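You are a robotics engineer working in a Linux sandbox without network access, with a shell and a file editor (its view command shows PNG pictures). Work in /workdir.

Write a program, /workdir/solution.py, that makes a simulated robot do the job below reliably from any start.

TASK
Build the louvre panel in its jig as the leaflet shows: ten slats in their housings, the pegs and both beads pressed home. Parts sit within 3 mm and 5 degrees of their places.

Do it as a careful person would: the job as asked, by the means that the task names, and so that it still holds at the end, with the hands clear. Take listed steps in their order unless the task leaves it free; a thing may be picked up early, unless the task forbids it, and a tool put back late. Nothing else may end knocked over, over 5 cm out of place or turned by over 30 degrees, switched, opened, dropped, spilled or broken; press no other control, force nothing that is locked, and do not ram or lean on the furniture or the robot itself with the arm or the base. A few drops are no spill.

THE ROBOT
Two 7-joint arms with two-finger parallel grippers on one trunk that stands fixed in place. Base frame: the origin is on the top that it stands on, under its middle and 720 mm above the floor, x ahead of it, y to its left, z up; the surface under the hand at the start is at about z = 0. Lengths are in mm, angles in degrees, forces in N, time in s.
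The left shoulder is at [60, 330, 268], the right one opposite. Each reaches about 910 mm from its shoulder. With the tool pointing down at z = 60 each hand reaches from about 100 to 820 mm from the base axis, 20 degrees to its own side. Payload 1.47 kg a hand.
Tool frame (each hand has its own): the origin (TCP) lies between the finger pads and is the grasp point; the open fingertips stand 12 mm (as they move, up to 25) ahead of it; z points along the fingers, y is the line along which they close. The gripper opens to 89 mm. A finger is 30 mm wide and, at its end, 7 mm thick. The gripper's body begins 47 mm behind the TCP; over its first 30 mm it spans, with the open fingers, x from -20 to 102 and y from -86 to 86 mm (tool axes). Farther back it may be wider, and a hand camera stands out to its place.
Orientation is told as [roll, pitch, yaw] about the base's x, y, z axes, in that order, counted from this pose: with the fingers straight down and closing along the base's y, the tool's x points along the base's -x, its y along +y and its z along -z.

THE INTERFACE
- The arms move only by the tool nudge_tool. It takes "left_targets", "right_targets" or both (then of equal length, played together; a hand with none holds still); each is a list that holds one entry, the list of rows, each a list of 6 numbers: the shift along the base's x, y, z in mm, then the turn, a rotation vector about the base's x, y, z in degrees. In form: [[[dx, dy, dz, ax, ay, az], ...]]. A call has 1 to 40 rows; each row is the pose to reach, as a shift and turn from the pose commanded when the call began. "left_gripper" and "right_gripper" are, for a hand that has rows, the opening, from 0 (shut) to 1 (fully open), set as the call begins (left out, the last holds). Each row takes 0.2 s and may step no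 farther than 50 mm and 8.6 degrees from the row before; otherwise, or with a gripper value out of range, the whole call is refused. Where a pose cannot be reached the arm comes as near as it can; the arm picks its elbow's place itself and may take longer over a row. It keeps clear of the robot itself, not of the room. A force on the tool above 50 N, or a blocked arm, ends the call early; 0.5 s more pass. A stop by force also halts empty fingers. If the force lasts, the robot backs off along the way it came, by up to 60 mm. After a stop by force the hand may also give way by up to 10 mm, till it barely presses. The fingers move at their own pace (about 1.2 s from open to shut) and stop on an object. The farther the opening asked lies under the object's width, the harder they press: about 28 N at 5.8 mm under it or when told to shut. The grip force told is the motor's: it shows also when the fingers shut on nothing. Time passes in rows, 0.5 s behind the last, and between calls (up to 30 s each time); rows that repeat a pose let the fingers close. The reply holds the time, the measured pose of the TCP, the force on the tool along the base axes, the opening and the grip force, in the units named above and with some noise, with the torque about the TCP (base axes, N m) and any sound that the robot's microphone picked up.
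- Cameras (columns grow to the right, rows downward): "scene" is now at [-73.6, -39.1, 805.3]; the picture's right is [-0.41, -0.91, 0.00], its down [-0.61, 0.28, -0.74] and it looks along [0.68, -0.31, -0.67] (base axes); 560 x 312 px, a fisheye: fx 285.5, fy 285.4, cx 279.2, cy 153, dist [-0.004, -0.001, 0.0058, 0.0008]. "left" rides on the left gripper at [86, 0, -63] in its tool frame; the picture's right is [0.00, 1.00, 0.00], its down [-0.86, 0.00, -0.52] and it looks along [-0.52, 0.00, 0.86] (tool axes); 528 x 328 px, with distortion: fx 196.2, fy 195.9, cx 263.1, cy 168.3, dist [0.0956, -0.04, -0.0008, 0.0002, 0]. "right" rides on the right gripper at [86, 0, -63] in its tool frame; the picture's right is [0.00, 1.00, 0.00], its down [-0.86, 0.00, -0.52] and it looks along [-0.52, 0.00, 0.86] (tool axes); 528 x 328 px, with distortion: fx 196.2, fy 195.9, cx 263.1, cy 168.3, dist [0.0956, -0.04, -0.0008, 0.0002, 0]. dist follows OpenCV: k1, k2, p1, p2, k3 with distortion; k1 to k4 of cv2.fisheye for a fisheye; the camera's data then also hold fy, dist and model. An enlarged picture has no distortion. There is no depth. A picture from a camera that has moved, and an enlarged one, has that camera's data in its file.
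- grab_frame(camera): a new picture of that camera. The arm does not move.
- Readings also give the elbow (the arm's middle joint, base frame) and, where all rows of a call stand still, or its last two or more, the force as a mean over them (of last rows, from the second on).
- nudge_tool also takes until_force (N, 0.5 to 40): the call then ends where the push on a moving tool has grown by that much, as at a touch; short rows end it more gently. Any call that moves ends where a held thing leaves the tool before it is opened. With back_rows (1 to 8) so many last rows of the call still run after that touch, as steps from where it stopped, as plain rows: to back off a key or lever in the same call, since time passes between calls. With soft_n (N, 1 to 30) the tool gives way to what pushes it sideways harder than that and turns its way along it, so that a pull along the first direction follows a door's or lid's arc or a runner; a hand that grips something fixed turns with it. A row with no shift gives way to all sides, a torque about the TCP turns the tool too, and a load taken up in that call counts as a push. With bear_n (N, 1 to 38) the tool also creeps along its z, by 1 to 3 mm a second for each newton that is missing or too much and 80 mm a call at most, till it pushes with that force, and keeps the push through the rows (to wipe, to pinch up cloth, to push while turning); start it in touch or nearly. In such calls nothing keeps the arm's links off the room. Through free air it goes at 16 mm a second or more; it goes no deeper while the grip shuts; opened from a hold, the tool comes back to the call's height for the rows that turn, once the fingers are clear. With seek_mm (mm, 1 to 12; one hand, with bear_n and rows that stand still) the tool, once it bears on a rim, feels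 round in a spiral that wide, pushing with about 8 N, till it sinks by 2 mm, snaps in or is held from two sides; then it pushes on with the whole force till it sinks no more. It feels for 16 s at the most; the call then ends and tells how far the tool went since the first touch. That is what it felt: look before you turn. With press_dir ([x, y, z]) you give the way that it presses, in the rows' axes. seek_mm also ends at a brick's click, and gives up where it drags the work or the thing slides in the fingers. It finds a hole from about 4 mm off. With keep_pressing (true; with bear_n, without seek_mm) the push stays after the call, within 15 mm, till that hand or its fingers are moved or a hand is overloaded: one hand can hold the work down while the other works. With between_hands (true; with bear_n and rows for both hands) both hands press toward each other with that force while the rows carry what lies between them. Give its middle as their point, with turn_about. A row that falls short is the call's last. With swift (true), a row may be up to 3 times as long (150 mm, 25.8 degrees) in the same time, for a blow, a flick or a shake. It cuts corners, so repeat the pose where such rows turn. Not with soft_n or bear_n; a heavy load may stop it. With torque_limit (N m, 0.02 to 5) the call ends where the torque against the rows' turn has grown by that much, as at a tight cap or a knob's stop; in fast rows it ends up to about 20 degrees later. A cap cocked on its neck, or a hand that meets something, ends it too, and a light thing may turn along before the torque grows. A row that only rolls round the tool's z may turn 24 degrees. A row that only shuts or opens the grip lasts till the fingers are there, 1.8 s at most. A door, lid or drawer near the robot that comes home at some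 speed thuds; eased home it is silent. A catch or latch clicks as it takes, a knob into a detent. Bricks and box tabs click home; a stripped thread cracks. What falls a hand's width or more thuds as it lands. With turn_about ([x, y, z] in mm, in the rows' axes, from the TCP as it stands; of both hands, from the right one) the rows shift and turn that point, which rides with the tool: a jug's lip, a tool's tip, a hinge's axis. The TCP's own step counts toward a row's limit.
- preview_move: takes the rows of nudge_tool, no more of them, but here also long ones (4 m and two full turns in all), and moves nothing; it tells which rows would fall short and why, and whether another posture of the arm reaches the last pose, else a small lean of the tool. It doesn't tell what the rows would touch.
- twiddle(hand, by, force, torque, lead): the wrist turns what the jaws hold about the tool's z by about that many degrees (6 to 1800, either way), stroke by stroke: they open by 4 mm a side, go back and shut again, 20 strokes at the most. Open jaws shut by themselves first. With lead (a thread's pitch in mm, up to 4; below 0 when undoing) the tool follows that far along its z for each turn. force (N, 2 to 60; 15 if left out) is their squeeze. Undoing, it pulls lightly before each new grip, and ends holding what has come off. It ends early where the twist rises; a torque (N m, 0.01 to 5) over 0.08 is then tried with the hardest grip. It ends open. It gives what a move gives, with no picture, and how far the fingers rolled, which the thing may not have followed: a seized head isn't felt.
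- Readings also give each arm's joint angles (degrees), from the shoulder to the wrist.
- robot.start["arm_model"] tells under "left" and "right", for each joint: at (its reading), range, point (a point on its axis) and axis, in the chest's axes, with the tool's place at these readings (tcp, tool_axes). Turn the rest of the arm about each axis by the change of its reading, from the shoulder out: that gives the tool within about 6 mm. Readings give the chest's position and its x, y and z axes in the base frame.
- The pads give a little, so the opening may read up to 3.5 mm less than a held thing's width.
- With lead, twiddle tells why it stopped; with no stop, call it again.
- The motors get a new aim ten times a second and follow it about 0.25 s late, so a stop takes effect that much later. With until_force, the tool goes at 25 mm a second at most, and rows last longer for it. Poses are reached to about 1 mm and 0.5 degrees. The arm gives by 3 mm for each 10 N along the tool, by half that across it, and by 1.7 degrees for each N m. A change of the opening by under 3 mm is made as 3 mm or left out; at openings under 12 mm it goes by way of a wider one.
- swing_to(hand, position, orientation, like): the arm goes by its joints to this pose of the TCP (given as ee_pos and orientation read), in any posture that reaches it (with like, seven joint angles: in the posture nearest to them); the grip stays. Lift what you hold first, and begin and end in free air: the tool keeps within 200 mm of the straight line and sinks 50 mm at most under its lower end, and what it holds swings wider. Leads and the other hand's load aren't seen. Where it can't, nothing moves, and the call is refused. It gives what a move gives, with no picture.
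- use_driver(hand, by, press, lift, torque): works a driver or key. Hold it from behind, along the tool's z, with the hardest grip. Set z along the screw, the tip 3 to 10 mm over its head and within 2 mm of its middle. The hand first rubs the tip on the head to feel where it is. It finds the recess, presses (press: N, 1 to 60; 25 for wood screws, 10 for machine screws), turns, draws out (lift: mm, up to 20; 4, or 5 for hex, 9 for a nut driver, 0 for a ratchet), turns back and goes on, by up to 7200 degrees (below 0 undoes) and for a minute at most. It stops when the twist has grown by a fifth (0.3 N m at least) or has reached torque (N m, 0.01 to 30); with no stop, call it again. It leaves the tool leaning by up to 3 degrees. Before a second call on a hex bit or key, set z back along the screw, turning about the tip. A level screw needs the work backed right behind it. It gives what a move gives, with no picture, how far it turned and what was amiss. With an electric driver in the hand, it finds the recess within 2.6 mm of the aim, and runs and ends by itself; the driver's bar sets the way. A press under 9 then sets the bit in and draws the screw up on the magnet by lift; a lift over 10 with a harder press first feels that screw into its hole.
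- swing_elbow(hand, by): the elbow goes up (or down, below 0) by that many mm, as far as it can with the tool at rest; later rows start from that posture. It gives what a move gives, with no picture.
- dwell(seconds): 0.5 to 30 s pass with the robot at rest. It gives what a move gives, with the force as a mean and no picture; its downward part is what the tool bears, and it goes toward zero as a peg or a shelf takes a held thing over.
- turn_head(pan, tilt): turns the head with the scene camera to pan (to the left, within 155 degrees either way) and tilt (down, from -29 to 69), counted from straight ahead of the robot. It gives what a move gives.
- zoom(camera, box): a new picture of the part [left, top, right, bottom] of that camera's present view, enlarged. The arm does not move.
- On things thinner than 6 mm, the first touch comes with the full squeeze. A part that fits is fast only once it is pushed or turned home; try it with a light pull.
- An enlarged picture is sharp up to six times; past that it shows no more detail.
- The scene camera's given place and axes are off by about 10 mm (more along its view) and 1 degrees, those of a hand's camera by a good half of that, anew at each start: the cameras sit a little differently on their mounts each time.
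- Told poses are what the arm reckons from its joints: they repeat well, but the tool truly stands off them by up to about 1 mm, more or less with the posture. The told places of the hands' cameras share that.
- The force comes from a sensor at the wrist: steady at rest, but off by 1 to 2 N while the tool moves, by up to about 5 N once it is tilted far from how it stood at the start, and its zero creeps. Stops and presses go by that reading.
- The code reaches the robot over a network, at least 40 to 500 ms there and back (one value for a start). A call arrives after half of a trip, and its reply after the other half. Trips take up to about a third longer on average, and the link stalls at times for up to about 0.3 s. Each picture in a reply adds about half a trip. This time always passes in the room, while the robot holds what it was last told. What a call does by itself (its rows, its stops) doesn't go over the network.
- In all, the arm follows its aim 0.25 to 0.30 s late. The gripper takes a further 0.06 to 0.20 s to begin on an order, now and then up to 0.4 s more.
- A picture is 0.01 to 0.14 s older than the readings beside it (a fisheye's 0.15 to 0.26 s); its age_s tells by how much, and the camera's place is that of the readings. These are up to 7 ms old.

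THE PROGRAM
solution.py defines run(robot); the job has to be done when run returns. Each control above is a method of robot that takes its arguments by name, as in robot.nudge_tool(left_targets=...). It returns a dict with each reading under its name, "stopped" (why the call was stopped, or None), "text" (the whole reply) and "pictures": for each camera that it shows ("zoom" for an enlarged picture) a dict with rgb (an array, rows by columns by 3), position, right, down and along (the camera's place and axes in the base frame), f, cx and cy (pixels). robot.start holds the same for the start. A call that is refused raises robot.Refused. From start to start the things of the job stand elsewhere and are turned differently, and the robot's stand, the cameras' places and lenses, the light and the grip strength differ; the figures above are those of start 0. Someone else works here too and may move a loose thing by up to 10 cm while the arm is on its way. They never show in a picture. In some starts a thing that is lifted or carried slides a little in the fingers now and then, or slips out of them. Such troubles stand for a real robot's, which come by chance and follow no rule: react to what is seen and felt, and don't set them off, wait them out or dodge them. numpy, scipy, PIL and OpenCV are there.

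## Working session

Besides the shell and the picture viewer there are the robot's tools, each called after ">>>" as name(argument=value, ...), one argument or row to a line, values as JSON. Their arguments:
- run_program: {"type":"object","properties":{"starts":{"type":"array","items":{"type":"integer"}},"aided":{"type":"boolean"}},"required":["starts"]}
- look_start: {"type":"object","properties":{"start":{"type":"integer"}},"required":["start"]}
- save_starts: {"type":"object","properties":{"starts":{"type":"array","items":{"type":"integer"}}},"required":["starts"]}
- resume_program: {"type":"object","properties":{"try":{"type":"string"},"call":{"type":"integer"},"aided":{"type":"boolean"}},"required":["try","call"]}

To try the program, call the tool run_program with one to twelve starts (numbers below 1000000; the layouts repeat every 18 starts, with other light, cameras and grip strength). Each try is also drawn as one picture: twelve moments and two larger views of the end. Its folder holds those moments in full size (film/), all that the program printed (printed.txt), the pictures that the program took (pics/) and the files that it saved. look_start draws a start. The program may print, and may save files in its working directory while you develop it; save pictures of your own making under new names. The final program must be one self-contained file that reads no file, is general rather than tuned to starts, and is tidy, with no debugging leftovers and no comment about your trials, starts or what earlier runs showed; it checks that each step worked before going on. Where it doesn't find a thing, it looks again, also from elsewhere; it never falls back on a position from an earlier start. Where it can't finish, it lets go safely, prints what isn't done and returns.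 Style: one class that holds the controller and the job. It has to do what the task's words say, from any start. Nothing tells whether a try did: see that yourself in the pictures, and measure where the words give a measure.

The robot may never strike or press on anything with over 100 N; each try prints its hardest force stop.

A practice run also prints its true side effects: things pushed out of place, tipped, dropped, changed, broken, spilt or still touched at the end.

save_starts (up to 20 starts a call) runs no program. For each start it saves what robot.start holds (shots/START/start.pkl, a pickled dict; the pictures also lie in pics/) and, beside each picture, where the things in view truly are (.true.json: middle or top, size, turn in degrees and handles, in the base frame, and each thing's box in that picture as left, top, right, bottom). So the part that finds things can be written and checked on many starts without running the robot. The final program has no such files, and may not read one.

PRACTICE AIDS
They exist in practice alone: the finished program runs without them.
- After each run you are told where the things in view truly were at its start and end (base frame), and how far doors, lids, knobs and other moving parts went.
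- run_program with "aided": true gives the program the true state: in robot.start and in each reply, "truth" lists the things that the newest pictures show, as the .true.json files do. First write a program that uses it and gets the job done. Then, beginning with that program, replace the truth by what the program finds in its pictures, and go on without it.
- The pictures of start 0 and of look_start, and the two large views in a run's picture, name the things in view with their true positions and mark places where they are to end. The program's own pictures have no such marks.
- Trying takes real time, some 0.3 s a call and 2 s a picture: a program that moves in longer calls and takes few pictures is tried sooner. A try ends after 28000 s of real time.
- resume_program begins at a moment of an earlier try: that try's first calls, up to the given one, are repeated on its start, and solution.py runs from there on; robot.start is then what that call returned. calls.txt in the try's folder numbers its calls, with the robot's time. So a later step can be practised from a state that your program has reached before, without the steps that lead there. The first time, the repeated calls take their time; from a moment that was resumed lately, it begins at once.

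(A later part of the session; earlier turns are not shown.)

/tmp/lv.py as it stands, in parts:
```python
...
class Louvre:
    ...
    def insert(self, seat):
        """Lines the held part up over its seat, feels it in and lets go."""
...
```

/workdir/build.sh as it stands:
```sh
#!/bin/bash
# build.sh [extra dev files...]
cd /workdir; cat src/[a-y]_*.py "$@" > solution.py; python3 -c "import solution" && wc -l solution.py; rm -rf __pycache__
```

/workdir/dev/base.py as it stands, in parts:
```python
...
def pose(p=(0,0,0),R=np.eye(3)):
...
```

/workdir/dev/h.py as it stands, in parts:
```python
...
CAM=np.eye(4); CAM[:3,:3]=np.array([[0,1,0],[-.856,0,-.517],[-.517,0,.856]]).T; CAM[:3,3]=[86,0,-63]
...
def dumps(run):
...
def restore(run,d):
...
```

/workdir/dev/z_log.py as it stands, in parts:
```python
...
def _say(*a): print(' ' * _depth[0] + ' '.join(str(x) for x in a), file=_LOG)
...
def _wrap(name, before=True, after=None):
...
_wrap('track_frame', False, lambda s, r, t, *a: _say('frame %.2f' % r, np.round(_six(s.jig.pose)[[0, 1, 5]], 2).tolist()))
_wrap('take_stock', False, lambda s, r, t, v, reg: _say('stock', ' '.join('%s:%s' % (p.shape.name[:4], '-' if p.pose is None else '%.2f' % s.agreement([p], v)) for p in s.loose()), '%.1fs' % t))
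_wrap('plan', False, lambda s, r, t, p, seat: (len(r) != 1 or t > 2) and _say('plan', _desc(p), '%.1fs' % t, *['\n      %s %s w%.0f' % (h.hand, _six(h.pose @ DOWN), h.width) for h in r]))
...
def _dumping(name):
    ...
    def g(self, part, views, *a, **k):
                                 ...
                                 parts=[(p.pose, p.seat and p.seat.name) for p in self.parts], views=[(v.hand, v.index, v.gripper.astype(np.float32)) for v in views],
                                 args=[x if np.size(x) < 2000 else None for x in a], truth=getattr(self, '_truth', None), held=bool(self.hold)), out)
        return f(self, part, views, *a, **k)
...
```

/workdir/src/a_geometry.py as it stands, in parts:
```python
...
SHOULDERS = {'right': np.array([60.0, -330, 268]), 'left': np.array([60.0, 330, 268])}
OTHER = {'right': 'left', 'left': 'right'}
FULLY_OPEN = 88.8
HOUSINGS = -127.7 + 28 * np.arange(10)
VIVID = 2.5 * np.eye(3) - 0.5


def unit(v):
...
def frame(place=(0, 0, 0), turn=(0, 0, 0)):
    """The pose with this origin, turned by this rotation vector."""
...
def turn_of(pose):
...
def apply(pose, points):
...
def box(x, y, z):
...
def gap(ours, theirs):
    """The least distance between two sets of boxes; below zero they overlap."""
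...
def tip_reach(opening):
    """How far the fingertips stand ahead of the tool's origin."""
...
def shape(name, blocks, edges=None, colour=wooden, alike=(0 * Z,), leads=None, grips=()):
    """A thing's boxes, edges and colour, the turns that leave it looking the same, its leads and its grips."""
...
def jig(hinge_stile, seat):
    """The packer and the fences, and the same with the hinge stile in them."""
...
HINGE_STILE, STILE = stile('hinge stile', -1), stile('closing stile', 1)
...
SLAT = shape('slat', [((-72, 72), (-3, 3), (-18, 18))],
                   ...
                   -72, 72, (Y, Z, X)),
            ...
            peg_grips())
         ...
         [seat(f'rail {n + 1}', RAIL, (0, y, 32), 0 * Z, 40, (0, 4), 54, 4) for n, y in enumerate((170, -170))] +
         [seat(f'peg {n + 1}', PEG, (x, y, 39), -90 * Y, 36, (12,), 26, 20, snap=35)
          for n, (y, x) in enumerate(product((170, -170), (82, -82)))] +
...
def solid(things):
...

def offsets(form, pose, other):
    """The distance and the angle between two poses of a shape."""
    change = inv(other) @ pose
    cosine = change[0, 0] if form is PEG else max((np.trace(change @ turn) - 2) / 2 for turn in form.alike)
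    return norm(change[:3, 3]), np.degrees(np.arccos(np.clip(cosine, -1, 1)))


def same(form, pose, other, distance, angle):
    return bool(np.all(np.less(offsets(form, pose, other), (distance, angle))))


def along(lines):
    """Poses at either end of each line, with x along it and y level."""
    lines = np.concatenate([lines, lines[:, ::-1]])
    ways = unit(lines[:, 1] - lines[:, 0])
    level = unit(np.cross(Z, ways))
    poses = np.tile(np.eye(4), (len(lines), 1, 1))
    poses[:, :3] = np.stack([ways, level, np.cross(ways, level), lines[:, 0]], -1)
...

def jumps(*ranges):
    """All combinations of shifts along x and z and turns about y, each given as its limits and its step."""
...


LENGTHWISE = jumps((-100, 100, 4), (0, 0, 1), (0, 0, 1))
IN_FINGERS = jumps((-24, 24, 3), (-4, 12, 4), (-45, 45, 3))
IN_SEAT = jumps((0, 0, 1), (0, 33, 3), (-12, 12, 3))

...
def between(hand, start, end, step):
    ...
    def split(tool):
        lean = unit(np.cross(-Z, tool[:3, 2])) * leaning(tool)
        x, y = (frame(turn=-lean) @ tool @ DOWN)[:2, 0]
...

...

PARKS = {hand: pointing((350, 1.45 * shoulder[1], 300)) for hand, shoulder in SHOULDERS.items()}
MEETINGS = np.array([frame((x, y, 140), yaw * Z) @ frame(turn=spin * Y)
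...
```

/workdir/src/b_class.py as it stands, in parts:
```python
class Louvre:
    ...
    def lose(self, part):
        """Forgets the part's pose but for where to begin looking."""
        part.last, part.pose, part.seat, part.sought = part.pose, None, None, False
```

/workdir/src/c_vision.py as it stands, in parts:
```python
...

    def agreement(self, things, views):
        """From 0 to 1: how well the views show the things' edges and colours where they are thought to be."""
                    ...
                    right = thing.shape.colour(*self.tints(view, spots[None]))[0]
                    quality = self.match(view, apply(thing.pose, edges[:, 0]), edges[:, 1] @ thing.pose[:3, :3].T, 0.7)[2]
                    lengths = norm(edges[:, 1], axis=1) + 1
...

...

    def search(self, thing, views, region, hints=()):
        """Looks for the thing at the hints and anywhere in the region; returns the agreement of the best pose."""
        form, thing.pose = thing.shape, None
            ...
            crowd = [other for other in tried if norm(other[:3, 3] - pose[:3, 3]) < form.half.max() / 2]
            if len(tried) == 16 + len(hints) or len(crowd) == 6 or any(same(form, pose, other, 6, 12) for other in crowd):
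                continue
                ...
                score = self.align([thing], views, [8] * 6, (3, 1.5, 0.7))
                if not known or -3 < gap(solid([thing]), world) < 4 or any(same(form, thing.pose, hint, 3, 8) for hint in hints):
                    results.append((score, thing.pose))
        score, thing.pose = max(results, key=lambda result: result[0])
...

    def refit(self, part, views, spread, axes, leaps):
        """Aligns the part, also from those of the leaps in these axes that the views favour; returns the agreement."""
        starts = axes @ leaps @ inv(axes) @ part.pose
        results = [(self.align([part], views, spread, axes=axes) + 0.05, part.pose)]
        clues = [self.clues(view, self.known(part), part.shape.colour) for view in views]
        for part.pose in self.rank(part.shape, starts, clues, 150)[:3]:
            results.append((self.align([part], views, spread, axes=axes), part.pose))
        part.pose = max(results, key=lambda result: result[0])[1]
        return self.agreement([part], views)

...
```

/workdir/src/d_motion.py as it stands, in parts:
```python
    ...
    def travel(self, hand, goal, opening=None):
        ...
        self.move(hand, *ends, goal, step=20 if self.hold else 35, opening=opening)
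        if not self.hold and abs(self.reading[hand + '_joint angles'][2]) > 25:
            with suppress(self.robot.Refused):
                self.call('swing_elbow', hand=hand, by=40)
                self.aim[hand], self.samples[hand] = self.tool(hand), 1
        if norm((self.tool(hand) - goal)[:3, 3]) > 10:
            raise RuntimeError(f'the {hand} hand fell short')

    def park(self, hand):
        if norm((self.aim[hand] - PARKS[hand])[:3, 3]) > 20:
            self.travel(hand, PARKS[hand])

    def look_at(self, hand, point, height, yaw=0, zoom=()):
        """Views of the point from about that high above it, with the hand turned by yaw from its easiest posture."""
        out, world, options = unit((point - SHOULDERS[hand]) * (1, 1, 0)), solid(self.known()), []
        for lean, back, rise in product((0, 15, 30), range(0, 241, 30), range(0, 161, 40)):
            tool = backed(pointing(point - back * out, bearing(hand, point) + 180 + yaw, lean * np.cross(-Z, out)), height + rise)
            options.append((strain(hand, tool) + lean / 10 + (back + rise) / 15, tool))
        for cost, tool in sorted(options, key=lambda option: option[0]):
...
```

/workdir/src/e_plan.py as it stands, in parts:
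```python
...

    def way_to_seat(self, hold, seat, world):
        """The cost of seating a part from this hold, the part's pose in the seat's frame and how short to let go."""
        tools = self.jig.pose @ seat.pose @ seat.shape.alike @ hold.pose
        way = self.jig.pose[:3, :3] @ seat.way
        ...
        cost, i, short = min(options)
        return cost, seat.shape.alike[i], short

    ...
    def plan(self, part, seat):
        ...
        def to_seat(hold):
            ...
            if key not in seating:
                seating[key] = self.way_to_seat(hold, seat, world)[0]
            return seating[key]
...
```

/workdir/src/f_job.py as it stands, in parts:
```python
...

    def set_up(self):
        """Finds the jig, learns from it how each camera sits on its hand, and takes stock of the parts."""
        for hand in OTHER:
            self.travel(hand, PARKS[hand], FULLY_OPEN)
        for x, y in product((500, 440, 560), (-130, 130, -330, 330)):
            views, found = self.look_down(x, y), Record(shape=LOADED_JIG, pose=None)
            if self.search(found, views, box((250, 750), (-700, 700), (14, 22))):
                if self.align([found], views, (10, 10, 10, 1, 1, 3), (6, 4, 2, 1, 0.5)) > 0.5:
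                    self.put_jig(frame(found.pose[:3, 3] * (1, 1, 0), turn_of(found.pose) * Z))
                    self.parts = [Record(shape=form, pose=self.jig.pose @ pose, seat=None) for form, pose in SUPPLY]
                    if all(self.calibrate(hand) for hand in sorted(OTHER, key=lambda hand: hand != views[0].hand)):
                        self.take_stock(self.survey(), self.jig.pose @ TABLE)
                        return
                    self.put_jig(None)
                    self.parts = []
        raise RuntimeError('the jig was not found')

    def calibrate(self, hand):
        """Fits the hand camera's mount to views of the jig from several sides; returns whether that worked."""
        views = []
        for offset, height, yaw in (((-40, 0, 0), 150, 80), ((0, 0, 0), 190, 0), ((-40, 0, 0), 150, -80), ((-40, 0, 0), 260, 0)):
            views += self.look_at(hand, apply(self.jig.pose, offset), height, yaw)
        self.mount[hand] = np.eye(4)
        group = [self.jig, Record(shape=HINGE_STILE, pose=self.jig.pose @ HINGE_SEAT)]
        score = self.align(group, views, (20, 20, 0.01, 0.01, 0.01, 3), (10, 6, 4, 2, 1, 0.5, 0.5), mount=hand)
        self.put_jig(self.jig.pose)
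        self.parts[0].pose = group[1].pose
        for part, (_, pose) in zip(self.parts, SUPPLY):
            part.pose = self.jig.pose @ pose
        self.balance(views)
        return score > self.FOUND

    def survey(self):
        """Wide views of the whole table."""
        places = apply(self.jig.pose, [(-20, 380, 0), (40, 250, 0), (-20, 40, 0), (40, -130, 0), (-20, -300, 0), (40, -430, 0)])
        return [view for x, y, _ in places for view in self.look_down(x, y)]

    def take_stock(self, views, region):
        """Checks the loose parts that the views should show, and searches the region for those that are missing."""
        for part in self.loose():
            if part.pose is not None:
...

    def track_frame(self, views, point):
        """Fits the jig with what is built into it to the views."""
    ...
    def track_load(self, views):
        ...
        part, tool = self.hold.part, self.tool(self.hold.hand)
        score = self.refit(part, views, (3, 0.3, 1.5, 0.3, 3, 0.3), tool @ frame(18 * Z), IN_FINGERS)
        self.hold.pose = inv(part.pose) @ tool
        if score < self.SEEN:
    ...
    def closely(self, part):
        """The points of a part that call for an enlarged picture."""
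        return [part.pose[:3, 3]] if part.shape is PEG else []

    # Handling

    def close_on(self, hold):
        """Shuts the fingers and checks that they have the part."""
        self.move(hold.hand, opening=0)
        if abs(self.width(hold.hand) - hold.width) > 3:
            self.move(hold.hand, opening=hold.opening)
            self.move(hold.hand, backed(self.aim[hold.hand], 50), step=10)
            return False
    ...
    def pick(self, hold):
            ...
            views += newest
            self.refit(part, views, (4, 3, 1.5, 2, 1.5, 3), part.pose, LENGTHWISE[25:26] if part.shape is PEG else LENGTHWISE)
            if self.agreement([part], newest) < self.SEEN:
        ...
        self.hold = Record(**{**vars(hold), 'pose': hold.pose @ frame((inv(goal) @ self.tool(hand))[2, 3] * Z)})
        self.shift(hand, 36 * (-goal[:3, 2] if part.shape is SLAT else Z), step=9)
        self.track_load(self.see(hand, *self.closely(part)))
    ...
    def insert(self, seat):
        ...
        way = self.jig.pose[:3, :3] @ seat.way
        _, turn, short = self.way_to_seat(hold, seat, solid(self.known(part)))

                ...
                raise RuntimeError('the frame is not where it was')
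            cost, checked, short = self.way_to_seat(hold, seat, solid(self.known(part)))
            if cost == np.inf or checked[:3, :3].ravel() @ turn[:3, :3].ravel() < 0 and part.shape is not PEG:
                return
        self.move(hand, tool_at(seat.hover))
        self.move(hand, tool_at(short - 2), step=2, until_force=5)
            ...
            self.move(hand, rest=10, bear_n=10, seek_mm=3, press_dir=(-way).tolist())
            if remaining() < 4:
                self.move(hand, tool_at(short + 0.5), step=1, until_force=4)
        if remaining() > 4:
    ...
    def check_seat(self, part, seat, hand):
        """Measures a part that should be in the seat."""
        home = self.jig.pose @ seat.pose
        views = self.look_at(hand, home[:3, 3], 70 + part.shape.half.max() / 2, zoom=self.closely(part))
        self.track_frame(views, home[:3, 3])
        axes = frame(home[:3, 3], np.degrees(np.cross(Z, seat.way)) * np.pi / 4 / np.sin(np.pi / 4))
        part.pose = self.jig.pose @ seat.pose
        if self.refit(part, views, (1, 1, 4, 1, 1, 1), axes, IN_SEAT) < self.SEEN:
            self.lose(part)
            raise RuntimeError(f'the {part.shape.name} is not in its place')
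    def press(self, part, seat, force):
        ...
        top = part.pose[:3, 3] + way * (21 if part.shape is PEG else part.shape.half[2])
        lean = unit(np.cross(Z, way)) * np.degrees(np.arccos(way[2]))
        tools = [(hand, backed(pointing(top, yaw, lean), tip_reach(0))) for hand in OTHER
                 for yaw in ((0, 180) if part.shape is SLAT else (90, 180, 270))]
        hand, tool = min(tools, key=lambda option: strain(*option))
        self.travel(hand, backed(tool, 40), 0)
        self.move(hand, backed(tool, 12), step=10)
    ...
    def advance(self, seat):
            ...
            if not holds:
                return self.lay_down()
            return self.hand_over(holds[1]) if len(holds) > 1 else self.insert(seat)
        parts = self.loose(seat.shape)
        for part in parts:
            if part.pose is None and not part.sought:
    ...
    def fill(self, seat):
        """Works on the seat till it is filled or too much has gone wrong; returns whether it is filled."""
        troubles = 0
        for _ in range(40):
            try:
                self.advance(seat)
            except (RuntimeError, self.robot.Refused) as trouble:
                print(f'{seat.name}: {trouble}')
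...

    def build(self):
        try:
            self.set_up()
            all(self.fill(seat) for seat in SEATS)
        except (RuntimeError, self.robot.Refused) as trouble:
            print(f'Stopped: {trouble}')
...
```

```bash
cd /workdir; python3 - <<'E'
def edit(path, *pairs):
    s=open(path).read()
    for a,b in pairs:
        assert s.count(a)==1,(path,a,s.count(a))
        s=s.replace(a,b)
    open(path,'w').write(s)
edit('src/a_geometry.py',
 ("VIVID = 2.5 * np.eye(3) - 0.5\n","VIVID = 3 * np.eye(3) - 2 / 3\n"),
 ("-90 * Y, 36, (12,), 26, 20, snap=35)","-90 * Y, 50, (12,), 26, 20, snap=35)"),
 ("PARKS = {hand: pointing((350, 1.45 * shoulder[1], 300)) for hand, shoulder in SHOULDERS.items()}",
  "PARKS = {'right': pointing((360, -430, 300)), 'left': pointing((350, 480, 300))}"),
 ('''def jumps(*ranges):''','''def upright(way):
    """The turn that takes the base's z to this direction."""
    return unit(np.cross(Z, way)) * np.degrees(np.arccos(np.clip(way[2], -1, 1)))


def jumps(*ranges):'''),
 ("lean = unit(np.cross(-Z, tool[:3, 2])) * leaning(tool)","lean = upright(-tool[:3, 2])"),
 ("LENGTHWISE = jumps((-100, 100, 4), (0, 0, 1), (0, 0, 1))","LENGTHWISE = jumps((-100, 100, 4), (0, 0, 1), (0, 0, 1))\nSIDEWAYS = np.array([frame((x, y, 0)) for x, y in product(range(-9, 10, 3), repeat=2)])"),
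)
edit('src/b_class.py',
 ("part.last, part.pose, part.seat, part.sought = part.pose, None, None, False",
  "part.last, part.pose, part.seat, part.sought, part.phantoms = part.pose, None, None, False, []"))
edit('src/c_vision.py',
 ("def search(self, thing, views, region, hints=()):","def search(self, thing, views, region, hints=(), phantoms=()):"),
 ('''"""Looks for the thing at the hints and anywhere in the region; returns the agreement of the best pose."""''',
  '''"""Looks for the thing at the hints and in the region, but not at the phantoms; returns the best agreement."""'''),
 ('''                if not known or -3 < gap(solid([thing]), world) < 4 or any(same(form, thing.pose, hint, 3, 8) for hint in hints):
                    results.append((score, thing.pose))''',
  '''                rests = not known or -3 < gap(solid([thing]), world) < 5 or among(form, thing.pose, hints, 3, 8)
                if rests and not among(form, thing.pose, phantoms, 8, 20):
                    results.append((score, thing.pose))'''),
 ("any(same(form, pose, other, 6, 12) for other in crowd)","among(form, pose, crowd, 6, 12)"),
 ('''    def refit(self, part, views, spread, axes, leaps):
        """Aligns the part, also from those of the leaps in these axes that the views favour; returns the agreement."""
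        starts = axes @ leaps @ inv(axes) @ part.pose
''','''    def refit(self, part, views, spread, starts, axes=None):
        """Aligns the part, also from those of the starts that the views favour; returns the agreement."""
'''),
)
edit('src/a_geometry.py',
 ('''def offsets(form, pose, other):
    """The distance and the angle between two poses of a shape."""
    change = inv(other) @ pose
    cosine = change[0, 0] if form is PEG else max((np.trace(change @ turn) - 2) / 2 for turn in form.alike)
    return norm(change[:3, 3]), np.degrees(np.arccos(np.clip(cosine, -1, 1)))


def same(form, pose, other, distance, angle):
    return bool(np.all(np.less(offsets(form, pose, other), (distance, angle))))
''','''def same(form, pose, other, distance, angle):
    """Whether two poses of a shape lie within that distance and angle of each other."""
    change = inv(other) @ pose
    cosine = change[0, 0] if form is PEG else max((np.trace(change @ turn) - 2) / 2 for turn in form.alike)
    return norm(change[:3, 3]) < distance and cosine > np.cos(np.radians(angle))


def among(form, pose, others, distance, angle):
    return any(same(form, pose, other, distance, angle) for other in others)
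'''))
edit('src/d_motion.py',
 ('''        if not self.hold and abs(self.reading[hand + '_joint angles'][2]) > 25:
            with suppress(self.robot.Refused):
                self.call('swing_elbow', hand=hand, by=40)
                self.aim[hand], self.samples[hand] = self.tool(hand), 1
        if norm((self.tool(hand) - goal)[:3, 3]) > 10:
            raise RuntimeError(f'the {hand} hand fell short')
''','''        if norm((self.tool(hand) - goal)[:3, 3]) > 10:
            raise RuntimeError(f'the {hand} hand fell short')
        if not self.hold:
            self.raise_elbow(hand)

    def raise_elbow(self, hand):
        """Brings a sunken elbow up again, unless that would turn the right shoulder's bulge towards the leaflet."""
        twist = self.reading[hand + '_joint angles'][2]
        if abs(twist) > 28 and (hand == 'left' or twist > 0 or bearing(hand, self.aim[hand][:3, 3]) > 0):
            with suppress(self.robot.Refused):
                self.call('swing_elbow', hand=hand, by=40)
                self.aim[hand], self.samples[hand] = self.tool(hand), 1
'''))
s=open('src/f_job.py').read()
a=s.index("    def set_up(self):"); b=s.index("    def track_frame(self")
s=s[:a]+'''    def set_up(self):
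        """Finds the jig, learns from it how each camera sits on its hand, and takes stock of the parts."""
        for hand in OTHER:
            self.travel(hand, PARKS[hand], FULLY_OPEN)
        for x, y in product((500, 440, 560), (-130, 130, -330, 330)):
            views, found = self.look_down(x, y), Record(shape=LOADED_JIG, pose=None)
            if self.search(found, views, box((250, 750), (-700, 700), (14, 22))):
                if self.align([found], views, (10, 10, 10, 1, 1, 3), (6, 4, 2, 1, 0.5)) > self.FOUND:
                    self.put_jig(frame(found.pose[:3, 3] * (1, 1, 0), turn_of(found.pose) * Z))
                    if all(self.calibrate(hand) for hand in sorted(OTHER, key=lambda hand: hand != views[0].hand)):
                        self.parts = [Record(shape=form, pose=self.jig.pose @ pose, seat=None) for form, pose in SUPPLY]
                        return self.take_stock()
                    self.put_jig(None)
        raise RuntimeError('the jig was not found')

    def calibrate(self, hand):
        """Fits the hand camera's mount to views of the jig from several sides; returns whether that worked."""
        views = []
        for x, height, yaw in ((-40, 150, 80), (0, 190, 0), (-40, 150, -80), (-40, 260, 0)):
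            views += self.look_at(hand, apply(self.jig.pose, x * X), height, yaw)
        self.mount[hand] = np.eye(4)
        group = [self.jig, Record(shape=HINGE_STILE, pose=self.jig.pose @ HINGE_SEAT)]
        score = self.align(group, views, (20, 20, 0.01, 0.01, 0.01, 3), (10, 6, 4, 2, 1, 0.5, 0.5), mount=hand)
        self.put_jig(self.jig.pose)
        if score > self.FOUND:
            self.balance(views)
        return score > self.FOUND

    def take_stock(self):
        """Looks over the whole table, measures the loose parts and searches for those that aren't where expected."""
        places = apply(self.jig.pose, [(-20, 380, 0), (40, 250, 0), (-20, 40, 0), (40, -130, 0), (-20, -300, 0), (40, -430, 0)])
        views = [view for x, y, _ in places for view in self.look_down(x, y)]
        for part in self.loose():
            if part.pose is not None and self.align([part], views, LYING, (2, 1, 0.5)) < self.SEEN:
                self.lose(part)
        hopeless = set()
        for part in self.loose():
            if part.pose is None and part.shape.name not in hopeless and not self.track_down(part, views, self.jig.pose @ TABLE):
                hopeless.add(part.shape.name)

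    def track_down(self, part, views, region):
        """Searches the views for a lost part and looks closely at what turns up; returns whether it is found."""
        form = part.shape
        places = [pose for other, pose in SUPPLY + [(seat.shape, seat.pose) for seat in SEATS] if other is form]
        twins = [thing.pose for thing in self.known() if thing.shape is form]
        hints = [pose for pose in [part.last, *(self.jig.pose @ places)] if not among(form, pose, twins, 15, 30)]
        for _ in range(3):
            if self.search(part, views, region, hints, part.phantoms) < self.SEEN:
                break
            seen, point = part.pose, part.pose[:3, 3]
            close = [view for yaw in (-70, 70) for view in self.look_over(nearer(point), part, yaw)]
            if self.refit(part, close, (3,) * 6, self.slid(part)) > self.FOUND:
                return True
            part.phantoms.append(seen)
        part.pose = None
        return False

    def find(self, part):
        """Looks for a lost part: round its last place, then over the whole table, then closely from place to place."""
        part.sought = True
        grid = apply(self.jig.pose, [(x, y, 20) for y in range(-450, 451, 180) for x in (-90, 110)])
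        last = part.last[:3, 3] * (1, 1, 0) + 20 * Z
        for point in [last, None, *grid[np.argsort(norm(grid - last, axis=1))]]:
            if point is None:
                self.take_stock()
            else:
                height = 130 + part.shape.half.max() / 2
                views = [view for yaw in (-80, 0, 80) for view in self.look_at(nearer(point), point, height, yaw)]
                self.track_down(part, views, frame(point * (1, 1, 0)) @ box((-300, 300), (-300, 300), (-5, 100)))
            if part.pose is not None:
                return
        print(f'A {part.shape.name} is nowhere to be seen.')

'''+s[b:]
open('src/f_job.py','w').write(s)
edit('src/f_job.py',
 ('''        score = self.refit(part, views, (3, 0.3, 1.5, 0.3, 3, 0.3), tool @ frame(18 * Z), IN_FINGERS)
''','''        pads, spread = tool @ frame(18 * Z), (1 + part.shape.half.max() / 60, 0.3, 1.5, 0.3, 4, 0.3)
        score = self.refit(part, views, spread, pads @ IN_FINGERS @ inv(pads) @ part.pose, pads)
'''),
 ('''        return [part.pose[:3, 3]] if part.shape is PEG else []
''','''        return [part.pose[:3, 3]] if part.shape is PEG else []

    def look_over(self, hand, part, yaw=0):
        """Views from just so high that they show the whole part."""
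        return self.look_at(hand, part.pose[:3, 3], 80 + part.shape.half.max() / 2, yaw, self.closely(part))

    def slid(self, part):
        """Poses that a lying part may have slid to while it still looks much the same."""
        return SIDEWAYS @ part.pose if part.shape is PEG else part.pose @ LENGTHWISE
'''),
 ("self.refit(part, views, (4, 3, 1.5, 2, 1.5, 3), part.pose, LENGTHWISE[25:26] if part.shape is PEG else LENGTHWISE)",
  "self.refit(part, views, LYING, self.slid(part))"),
 ("self.shift(hand, 36 * (-goal[:3, 2] if part.shape is SLAT else Z), step=9)",
  "self.shift(hand, (52 if part.shape is PEG else 36) * (-goal[:3, 2] if part.shape is SLAT else Z), step=9)"),
 ('''            cost, checked, short = self.way_to_seat(hold, seat, solid(self.known(part)))
            if cost == np.inf or checked[:3, :3].ravel() @ turn[:3, :3].ravel() < 0 and part.shape is not PEG:
                return
''','''            cost, _, short = self.way_to_seat(hold, seat, solid(self.known(part)), turn[None])
            if cost == np.inf:
                return
'''),
 ("_, turn, short = self.way_to_seat(hold, seat, solid(self.known(part)))","_, turn, short = self.way_to_seat(hold, seat, solid(self.known(part)), part.shape.alike)"),
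 ("            if remaining() < 4:\n","            if remaining() < 4 and not seat.snap:\n"),
 ('''        home = self.jig.pose @ seat.pose
        views = self.look_at(hand, home[:3, 3], 70 + part.shape.half.max() / 2, zoom=self.closely(part))
        self.track_frame(views, home[:3, 3])
        axes = frame(home[:3, 3], np.degrees(np.cross(Z, seat.way)) * np.pi / 4 / np.sin(np.pi / 4))
        part.pose = self.jig.pose @ seat.pose
        if self.refit(part, views, (1, 1, 4, 1, 1, 1), axes, IN_SEAT) < self.SEEN:
''','''        views, axes = self.look_over(hand, part), frame(seat.pose[:3, 3], upright(seat.way))
        self.track_frame(views, part.pose[:3, 3])
        starts = self.jig.pose @ axes @ IN_SEAT @ inv(axes) @ seat.pose
        if self.refit(part, views, (1, 1, 4, 1, 1, 1), starts, self.jig.pose @ axes) < self.SEEN:
'''),
 ('''        lean = unit(np.cross(Z, way)) * np.degrees(np.arccos(way[2]))
        tools = [(hand, backed(pointing(top, yaw, lean), tip_reach(0))) for hand in OTHER
                 for yaw in ((0, 180) if part.shape is SLAT else (90, 180, 270))]
        hand, tool = min(tools, key=lambda option: strain(*option))
''','''        tools = [(hand, backed(pointing(top, yaw, upright(way)), tip_reach(0))) for hand in OTHER
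                 for yaw in ((0, 180) if part.shape is SLAT else (90, 180, 270))]
        hand, tool = min(tools, key=lambda option: strain(*option) + norm(self.aim[option[0]][:3, 3] - top) / 100)
'''),
 ('''    def build(self):
        try:
            self.set_up()
            all(self.fill(seat) for seat in SEATS)
''','''    def inspect(self, seats):
        """Looks the seats over once more; a part that isn't seen at home there counts as loose again."""
        points = apply(self.jig.pose, [(0, -110, 30), (0, 110, 30)])
        views = [view for point in points for view in self.look_at(nearer(self.jig.pose[:3, 3]), point, 190)]
        self.track_frame(views, self.jig.pose[:3, 3])
        for part, seat in [(part, seat) for part in self.parts for seat in seats if part.seat is seat]:
            home = part.pose
            if self.align([part], views, (1,) * 6, (1.5, 0.7)) > self.SEEN and same(part.shape, part.pose, home, 2, 4):
                part.pose = home
            else:
                part.pose, part.seat = home, None
                with suppress(RuntimeError):
                    self.check_seat(part, seat, nearer(home[:3, 3]))

    def complete(self, seats):
        """Fills the seats in their order and checks them; returns whether they all hold their parts."""
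        if not all(self.fill(seat) for seat in seats):
            return False
        self.inspect(seats)
        return all(self.fill(seat) for seat in seats)

    def build(self):
        try:
            self.set_up()
            all(self.complete(seats) for seats in (SEATS[:4], SEATS[4:8], SEATS[8:18], SEATS[18:]))
'''),
 ('''        troubles = 0
        for _ in range(40):
            try:''','''        troubles = 0
        for _ in range(40):
            if self.filled(seat) or troubles == 9:
                break
            try:'''),
 ('''                        self.lay_down()
            if self.filled(seat) or troubles == 9:
                break
''','''                        self.lay_down()
'''),
)
edit('src/e_plan.py',
 ('''    def way_to_seat(self, hold, seat, world):
        """The cost of seating a part from this hold, the part's pose in the seat's frame and how short to let go."""
        tools = self.jig.pose @ seat.pose @ seat.shape.alike @ hold.pose''','''    def way_to_seat(self, hold, seat, world, turns):
        """The cost of seating a part from this hold, the best of these turns in the seat and how short to let go."""
        tools = self.jig.pose @ seat.pose @ turns @ hold.pose'''),
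 ("return cost, seat.shape.alike[i], short","return cost, turns[i], short"),
 ("self.way_to_seat(hold, seat, world)[0]","self.way_to_seat(hold, seat, world, part.shape.alike)[0]"))
edit('src/a_geometry.py',("LENGTHWISE = jumps(","LYING = (3, 3, 0.7, 0.3, 0.3, 2)\nLENGTHWISE = jumps("))
edit('dev/z_log.py',
 ("_wrap('take_stock', False, lambda s, r, t, v, reg: _say('stock', ' '.join('%s:%s' % (p.shape.name[:4], '-' if p.pose is None else '%.2f' % s.agreement([p], v)) for p in s.loose()), '%.1fs' % t))",
  "_wrap('take_stock', True, lambda s, r, t: _say('stock missing', [p.shape.name for p in s.loose() if p.pose is None], '%.1fs' % t))\n_wrap('inspect', True, lambda s, r, t, seats: _say('unfilled', [x.name for x in seats if not s.filled(x)]))"),
 ("args=[x if np.size(x) < 2000 else None for x in a]","args=a[:1], pose=part.pose"))
E
cat > /tmp/edit.py <<'E'
def edit(path, *pairs):
    s=open(path).read()
    for a,b in pairs:
        assert s.count(a)==1,(path,a,s.count(a))
        s=s.replace(a,b)
    open(path,'w').write(s)
E
cp /tmp/edit.py dev/edit.py; ./build.sh dev/z_log.py
cat > dev/q5.py <<'E'
from h import *
run='runs/022_start1'; D=dumps(run)
for d in D:
    if d['name']=='refit' and d['call'] in (139,151,154,199,234,389):
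        L,p,vs=restore(run,d); T=vs[0].told@inv(CAM); base=T@frame(35.5*Z,90*Y); ax=T@frame(18*Z); out=[]
        for pitch,dz in ((0,0),(12,0),(-12,0),(25,0),(-25,0),(0,-5),(0,5)):
            p.pose=ax@frame(dz*Z,pitch*Y)@inv(ax)@base
            s=L.refit(p,vs,(1.35,.3,1.5,.3,4,.3),ax@IN_FINGERS@inv(ax)@p.pose,ax); Q=inv(T)@p.pose
            out.append('%.2f(%.1f,%.1f)'%(s,*apply(Q,(-21,0,0))[[0,2]]))
        print(d['call'],*out)
    if d['name']=='refit' and d['call'] in (163,211,257,399):
        L,p,vs=restore(run,d); seat=min(SEATS[4:8],key=lambda s:norm((L.jig.pose@s.pose-p.pose)[:3,3])); axes=frame(seat.pose[:3,3]); out=[]
        for z in (0,12,20):
            p.pose=frame(z*Z)@L.jig.pose@seat.pose
            s=L.refit(p,vs,(1,1,4,1,1,1),L.jig.pose@axes@IN_SEAT@inv(axes)@seat.pose,L.jig.pose@axes); out.append('%.2f %s'%(s,(p.pose-L.jig.pose@seat.pose)[:3,3].round(1)))
        print(d['call'],*out)
E
python3 dev/q5.py
```

```text
1334 solution.py
139 0.53(-0.6,56.7) 0.54(-0.5,57.0) 0.51(-0.6,56.3) 0.43(-6.4,65.6) 0.44(-6.3,65.4) 0.54(0.6,54.7) 0.54(-1.9,58.7)
151 0.57(0.1,54.3) 0.53(0.8,54.4) 0.65(-3.4,54.2) 0.63(-4.3,55.8) 0.64(-3.6,54.1) 0.62(-2.1,52.5) 0.45(-5.8,62.4)
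154 0.63(-3.5,54.6) 0.45(6.9,53.4) 0.63(-3.5,54.4) 0.64(-4.3,55.9) 0.62(-3.7,54.2) 0.62(-2.2,52.6) 0.50(-7.9,59.9)
163 0.70 [ 0.4  0.5 11.9] 0.68 [-0.4  0.7 12.9] 0.68 [-0.1  0.9 13.6]
199 0.64(-2.4,56.2) 0.38(11.4,53.7) 0.64(-2.4,55.8) 0.62(-5.3,60.6) 0.51(-7.1,54.7) 0.41(2.4,49.3) 0.63(-3.8,58.3)
211 0.66 [-0.1  0.  13.3] 0.65 [ 0.3 -0.1 12.7] 0.65 [ 0.6  0.2 13.4]
234 0.67(-12.1,61.5) 0.67(-12.1,61.5) 0.68(-8.8,56.8) 0.66(-11.0,60.1) 0.67(-8.6,56.1) 0.67(-11.4,60.5) 0.65(-11.5,61.0)
257 0.10 [-0.2 -0.8 32. ] 0.08 [ 0.2 -0.6  9. ] 0.08 [ 0.7 -0.7 11.7]
389 0.60(-0.2,56.9) 0.33(13.7,53.5) 0.58(-0.2,56.5) 0.55(-2.8,59.5) 0.43(-7.2,55.2) 0.58(1.0,55.0) 0.60(-1.5,58.8)
399 0.66 [-0.   0.4 15.7] 0.69 [ 0.3  0.3 12.5] 0.70 [ 0.7  0.3 13.2]
```

```bash
cd /workdir; python3 - <<'E'
import sys; sys.path.insert(0,'dev')
from edit import edit
edit('src/c_vision.py',
 ('''        clues = [self.clues(view, self.known(part), part.shape.colour) for view in views]
        for part.pose in self.rank(part.shape, starts, clues, 150)[:3]:
            results.append((self.align([part], views, spread, axes=axes), part.pose))
''','''        promises = []
        for part.pose in starts:
            promises.append(self.agreement([part], views, 1.5))
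        for part.pose in starts[np.argsort(promises)[-3:]]:
            results.append((self.align([part], views, spread, (2, 1, 0.5), axes), part.pose))
'''),
 ("def agreement(self, things, views):","def agreement(self, things, views, reach=0.7):"),
 ("@ thing.pose[:3, :3].T, 0.7)[2]","@ thing.pose[:3, :3].T, reach)[2]"))
edit('src/a_geometry.py',
 ("IN_FINGERS = jumps((-24, 24, 3), (-4, 12, 4), (-45, 45, 3))","IN_FINGERS = np.concatenate([jumps((0, 0, 1), (-4, 8, 4), (-42, 42, 3)), jumps((-24, 24, 4), (0, 0, 1), (0, 0, 1))])"),
 ("IN_SEAT = jumps((0, 0, 1), (0, 33, 3), (-12, 12, 3))","IN_SEAT = jumps((0, 0, 1), (0, 33, 3), (-12, 12, 4))"))
E
time python3 dev/q5.py
```

```text
139 0.53(-0.6,56.7) 0.54(-0.5,57.0) 0.51(-0.6,56.3) 0.53(-0.6,56.7) 0.53(-0.6,56.7) 0.54(0.6,54.7) 0.54(-1.9,58.7)
151 0.64(-2.5,52.9) 0.64(-2.5,52.9) 0.65(-3.4,54.2) 0.64(-2.4,52.9) 0.64(-3.6,54.1) 0.62(-2.1,52.5) 0.59(-7.2,60.3)
154 0.63(-3.5,54.6) 0.62(-2.5,53.0) 0.63(-3.5,54.4) 0.62(-2.5,53.0) 0.62(-3.7,54.2) 0.62(-2.2,52.6) 0.62(-4.0,55.1)
163 0.72 [ 0.2  0.6 12.3] 0.68 [-0.4  0.7 12.9] 0.68 [-0.1  0.9 13.6]
199 0.64(-2.4,56.2) 0.64(-2.4,56.1) 0.64(-2.4,55.8) 0.64(-2.4,56.1) 0.64(-2.4,56.0) 0.64(-2.1,55.5) 0.63(-3.8,58.3)
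211 0.65 [-0.1  0.2 13.8] 0.65 [ 0.3 -0.1 12.7] 0.65 [ 0.6  0.2 13.4]
234 0.68(-8.8,56.6) 0.68(-8.8,56.6) 0.68(-8.8,56.8) 0.68(-8.8,56.8) 0.67(-8.6,56.1) 0.67(-8.1,55.7) 0.68(-10.6,59.4)
257 0.10 [-0.2 -0.8 31.8] 0.08 [ 0.2 -0.6  9. ] 0.08 [ 0.7 -0.7 11.7]
389 0.60(-0.2,56.9) 0.60(-0.2,56.9) 0.58(-0.2,56.5) 0.60(-0.2,56.9) 0.60(-0.2,56.9) 0.58(1.0,55.0) 0.60(-1.5,58.8)
399 0.69 [ 0.2  0.3 12.5] 0.69 [ 0.3  0.3 12.5] 0.70 [ 0.7  0.3 13.2]
real	0m18.982s
user	0m19.125s
sys	0m0.088s
```

```bash
cd /workdir; ./build.sh dev/z_log.py
```

```text
1336 solution.py
```

>>> run_program(
  starts=[1],
  aided=true,
)

```text
start 1: the program ran to its end; ended at 1851 s after 852 calls; force stops 0; side effects: shutter slat5 on the floor; shutter slat6 on the floor; picture: runs/024_start1/film.png
truly, at the start (base frame, mm): closing stile middle [660.0, -127.0, 32.0], turned 90.0 degrees; louvre rail middle [442.0, -576.0, 32.0], turned 109.0 degrees; louvre rail middle [467.0, -480.0, 32.0], turned 90.0 degrees; louvre slat middle [607.0, 118.0, 33.0], turned 90.0 degrees; louvre slat middle [607.0, 165.0, 33.0], turned 90.0 degrees; louvre slat middle [607.0, 212.0, 33.0], turned 90.0 degrees; louvre slat middle [607.0, 259.0, 33.0], turned 90.0 degrees; louvre slat middle [607.0, 306.0, 33.0], turned 90.0 degrees; louvre slat middle [437.0, 118.0, 33.0], turned 90.0 degrees; louvre slat middle [437.0, 165.0, 33.0], turned 90.0 degrees; louvre slat middle [437.0, 212.0, 33.0], turned 90.0 degrees; louvre slat middle [437.0, 259.0, 33.0], turned 90.0 degrees; louvre slat middle [437.0, 306.0, 33.0], turned 90.0 degrees; cover bead middle [522.0, -417.0, 26.0], turned -180.0 degrees; oak peg middle [637.0, -567.0, 39.0], turned 90.0 degrees; oak peg middle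 [637.0, -531.0, 39.0], turned 90.0 degrees
truly, at the end (base frame, mm): closing stile middle [579.0, -127.0, 32.0], turned 90.0 degrees; louvre rail middle [497.0, -297.0, 32.0], turned 90.0 degrees; louvre rail middle [497.0, 43.0, 32.0], turned 90.0 degrees; louvre slat middle [701.0, -127.0, 15.0], turned -180.0 degrees; louvre slat middle [607.0, 165.0, 33.0], turned 90.0 degrees; louvre slat middle [607.0, 212.0, 33.0], turned 90.0 degrees; louvre slat middle [607.0, 259.0, 33.0], turned 90.0 degrees; louvre slat middle [607.0, 306.0, 33.0], turned 90.0 degrees; louvre slat middle [437.0, 212.0, 33.0], turned 90.0 degrees; louvre slat middle [437.0, 259.0, 33.0], turned 90.0 degrees; louvre slat middle [437.0, 306.0, 33.0], turned 90.0 degrees; cover bead middle [522.0, -417.0, 26.0], turned -180.0 degrees; oak peg middle [415.0, -297.0, 39.0], turned 126.0 degrees; oak peg middle [579.0, -297.0, 39.0], turned 118.0 degrees; cover bead middle [522.0, -363.0, 26.0], turned -180.0 degrees; oak peg middle [579.0, 43.0, 39.0], turned 117.0 degrees
rail 1: it does not go in
slat 1: the left hand could not take the slat over
slat 1: the left hand could not take the slat over
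slat 1: the left hand could not take the slat over
slat 1: the slat slipped out of the fingers
slat 1: the left hand could not take the slat over
slat 1: the left hand could not take the slat over
A slat is nowhere to be seen.
A slat is nowhere to be seen.
slat 1: the right hand could not take the slat over
slat 1: the right hand could not take the slat over
slat 1: the left hand could not take the slat over
Not done: slat 1, slat 2, slat 3, slat 4, slat 5, slat 6, slat 7, slat 8, slat 9, slat 10, bead 1, bead 2
```

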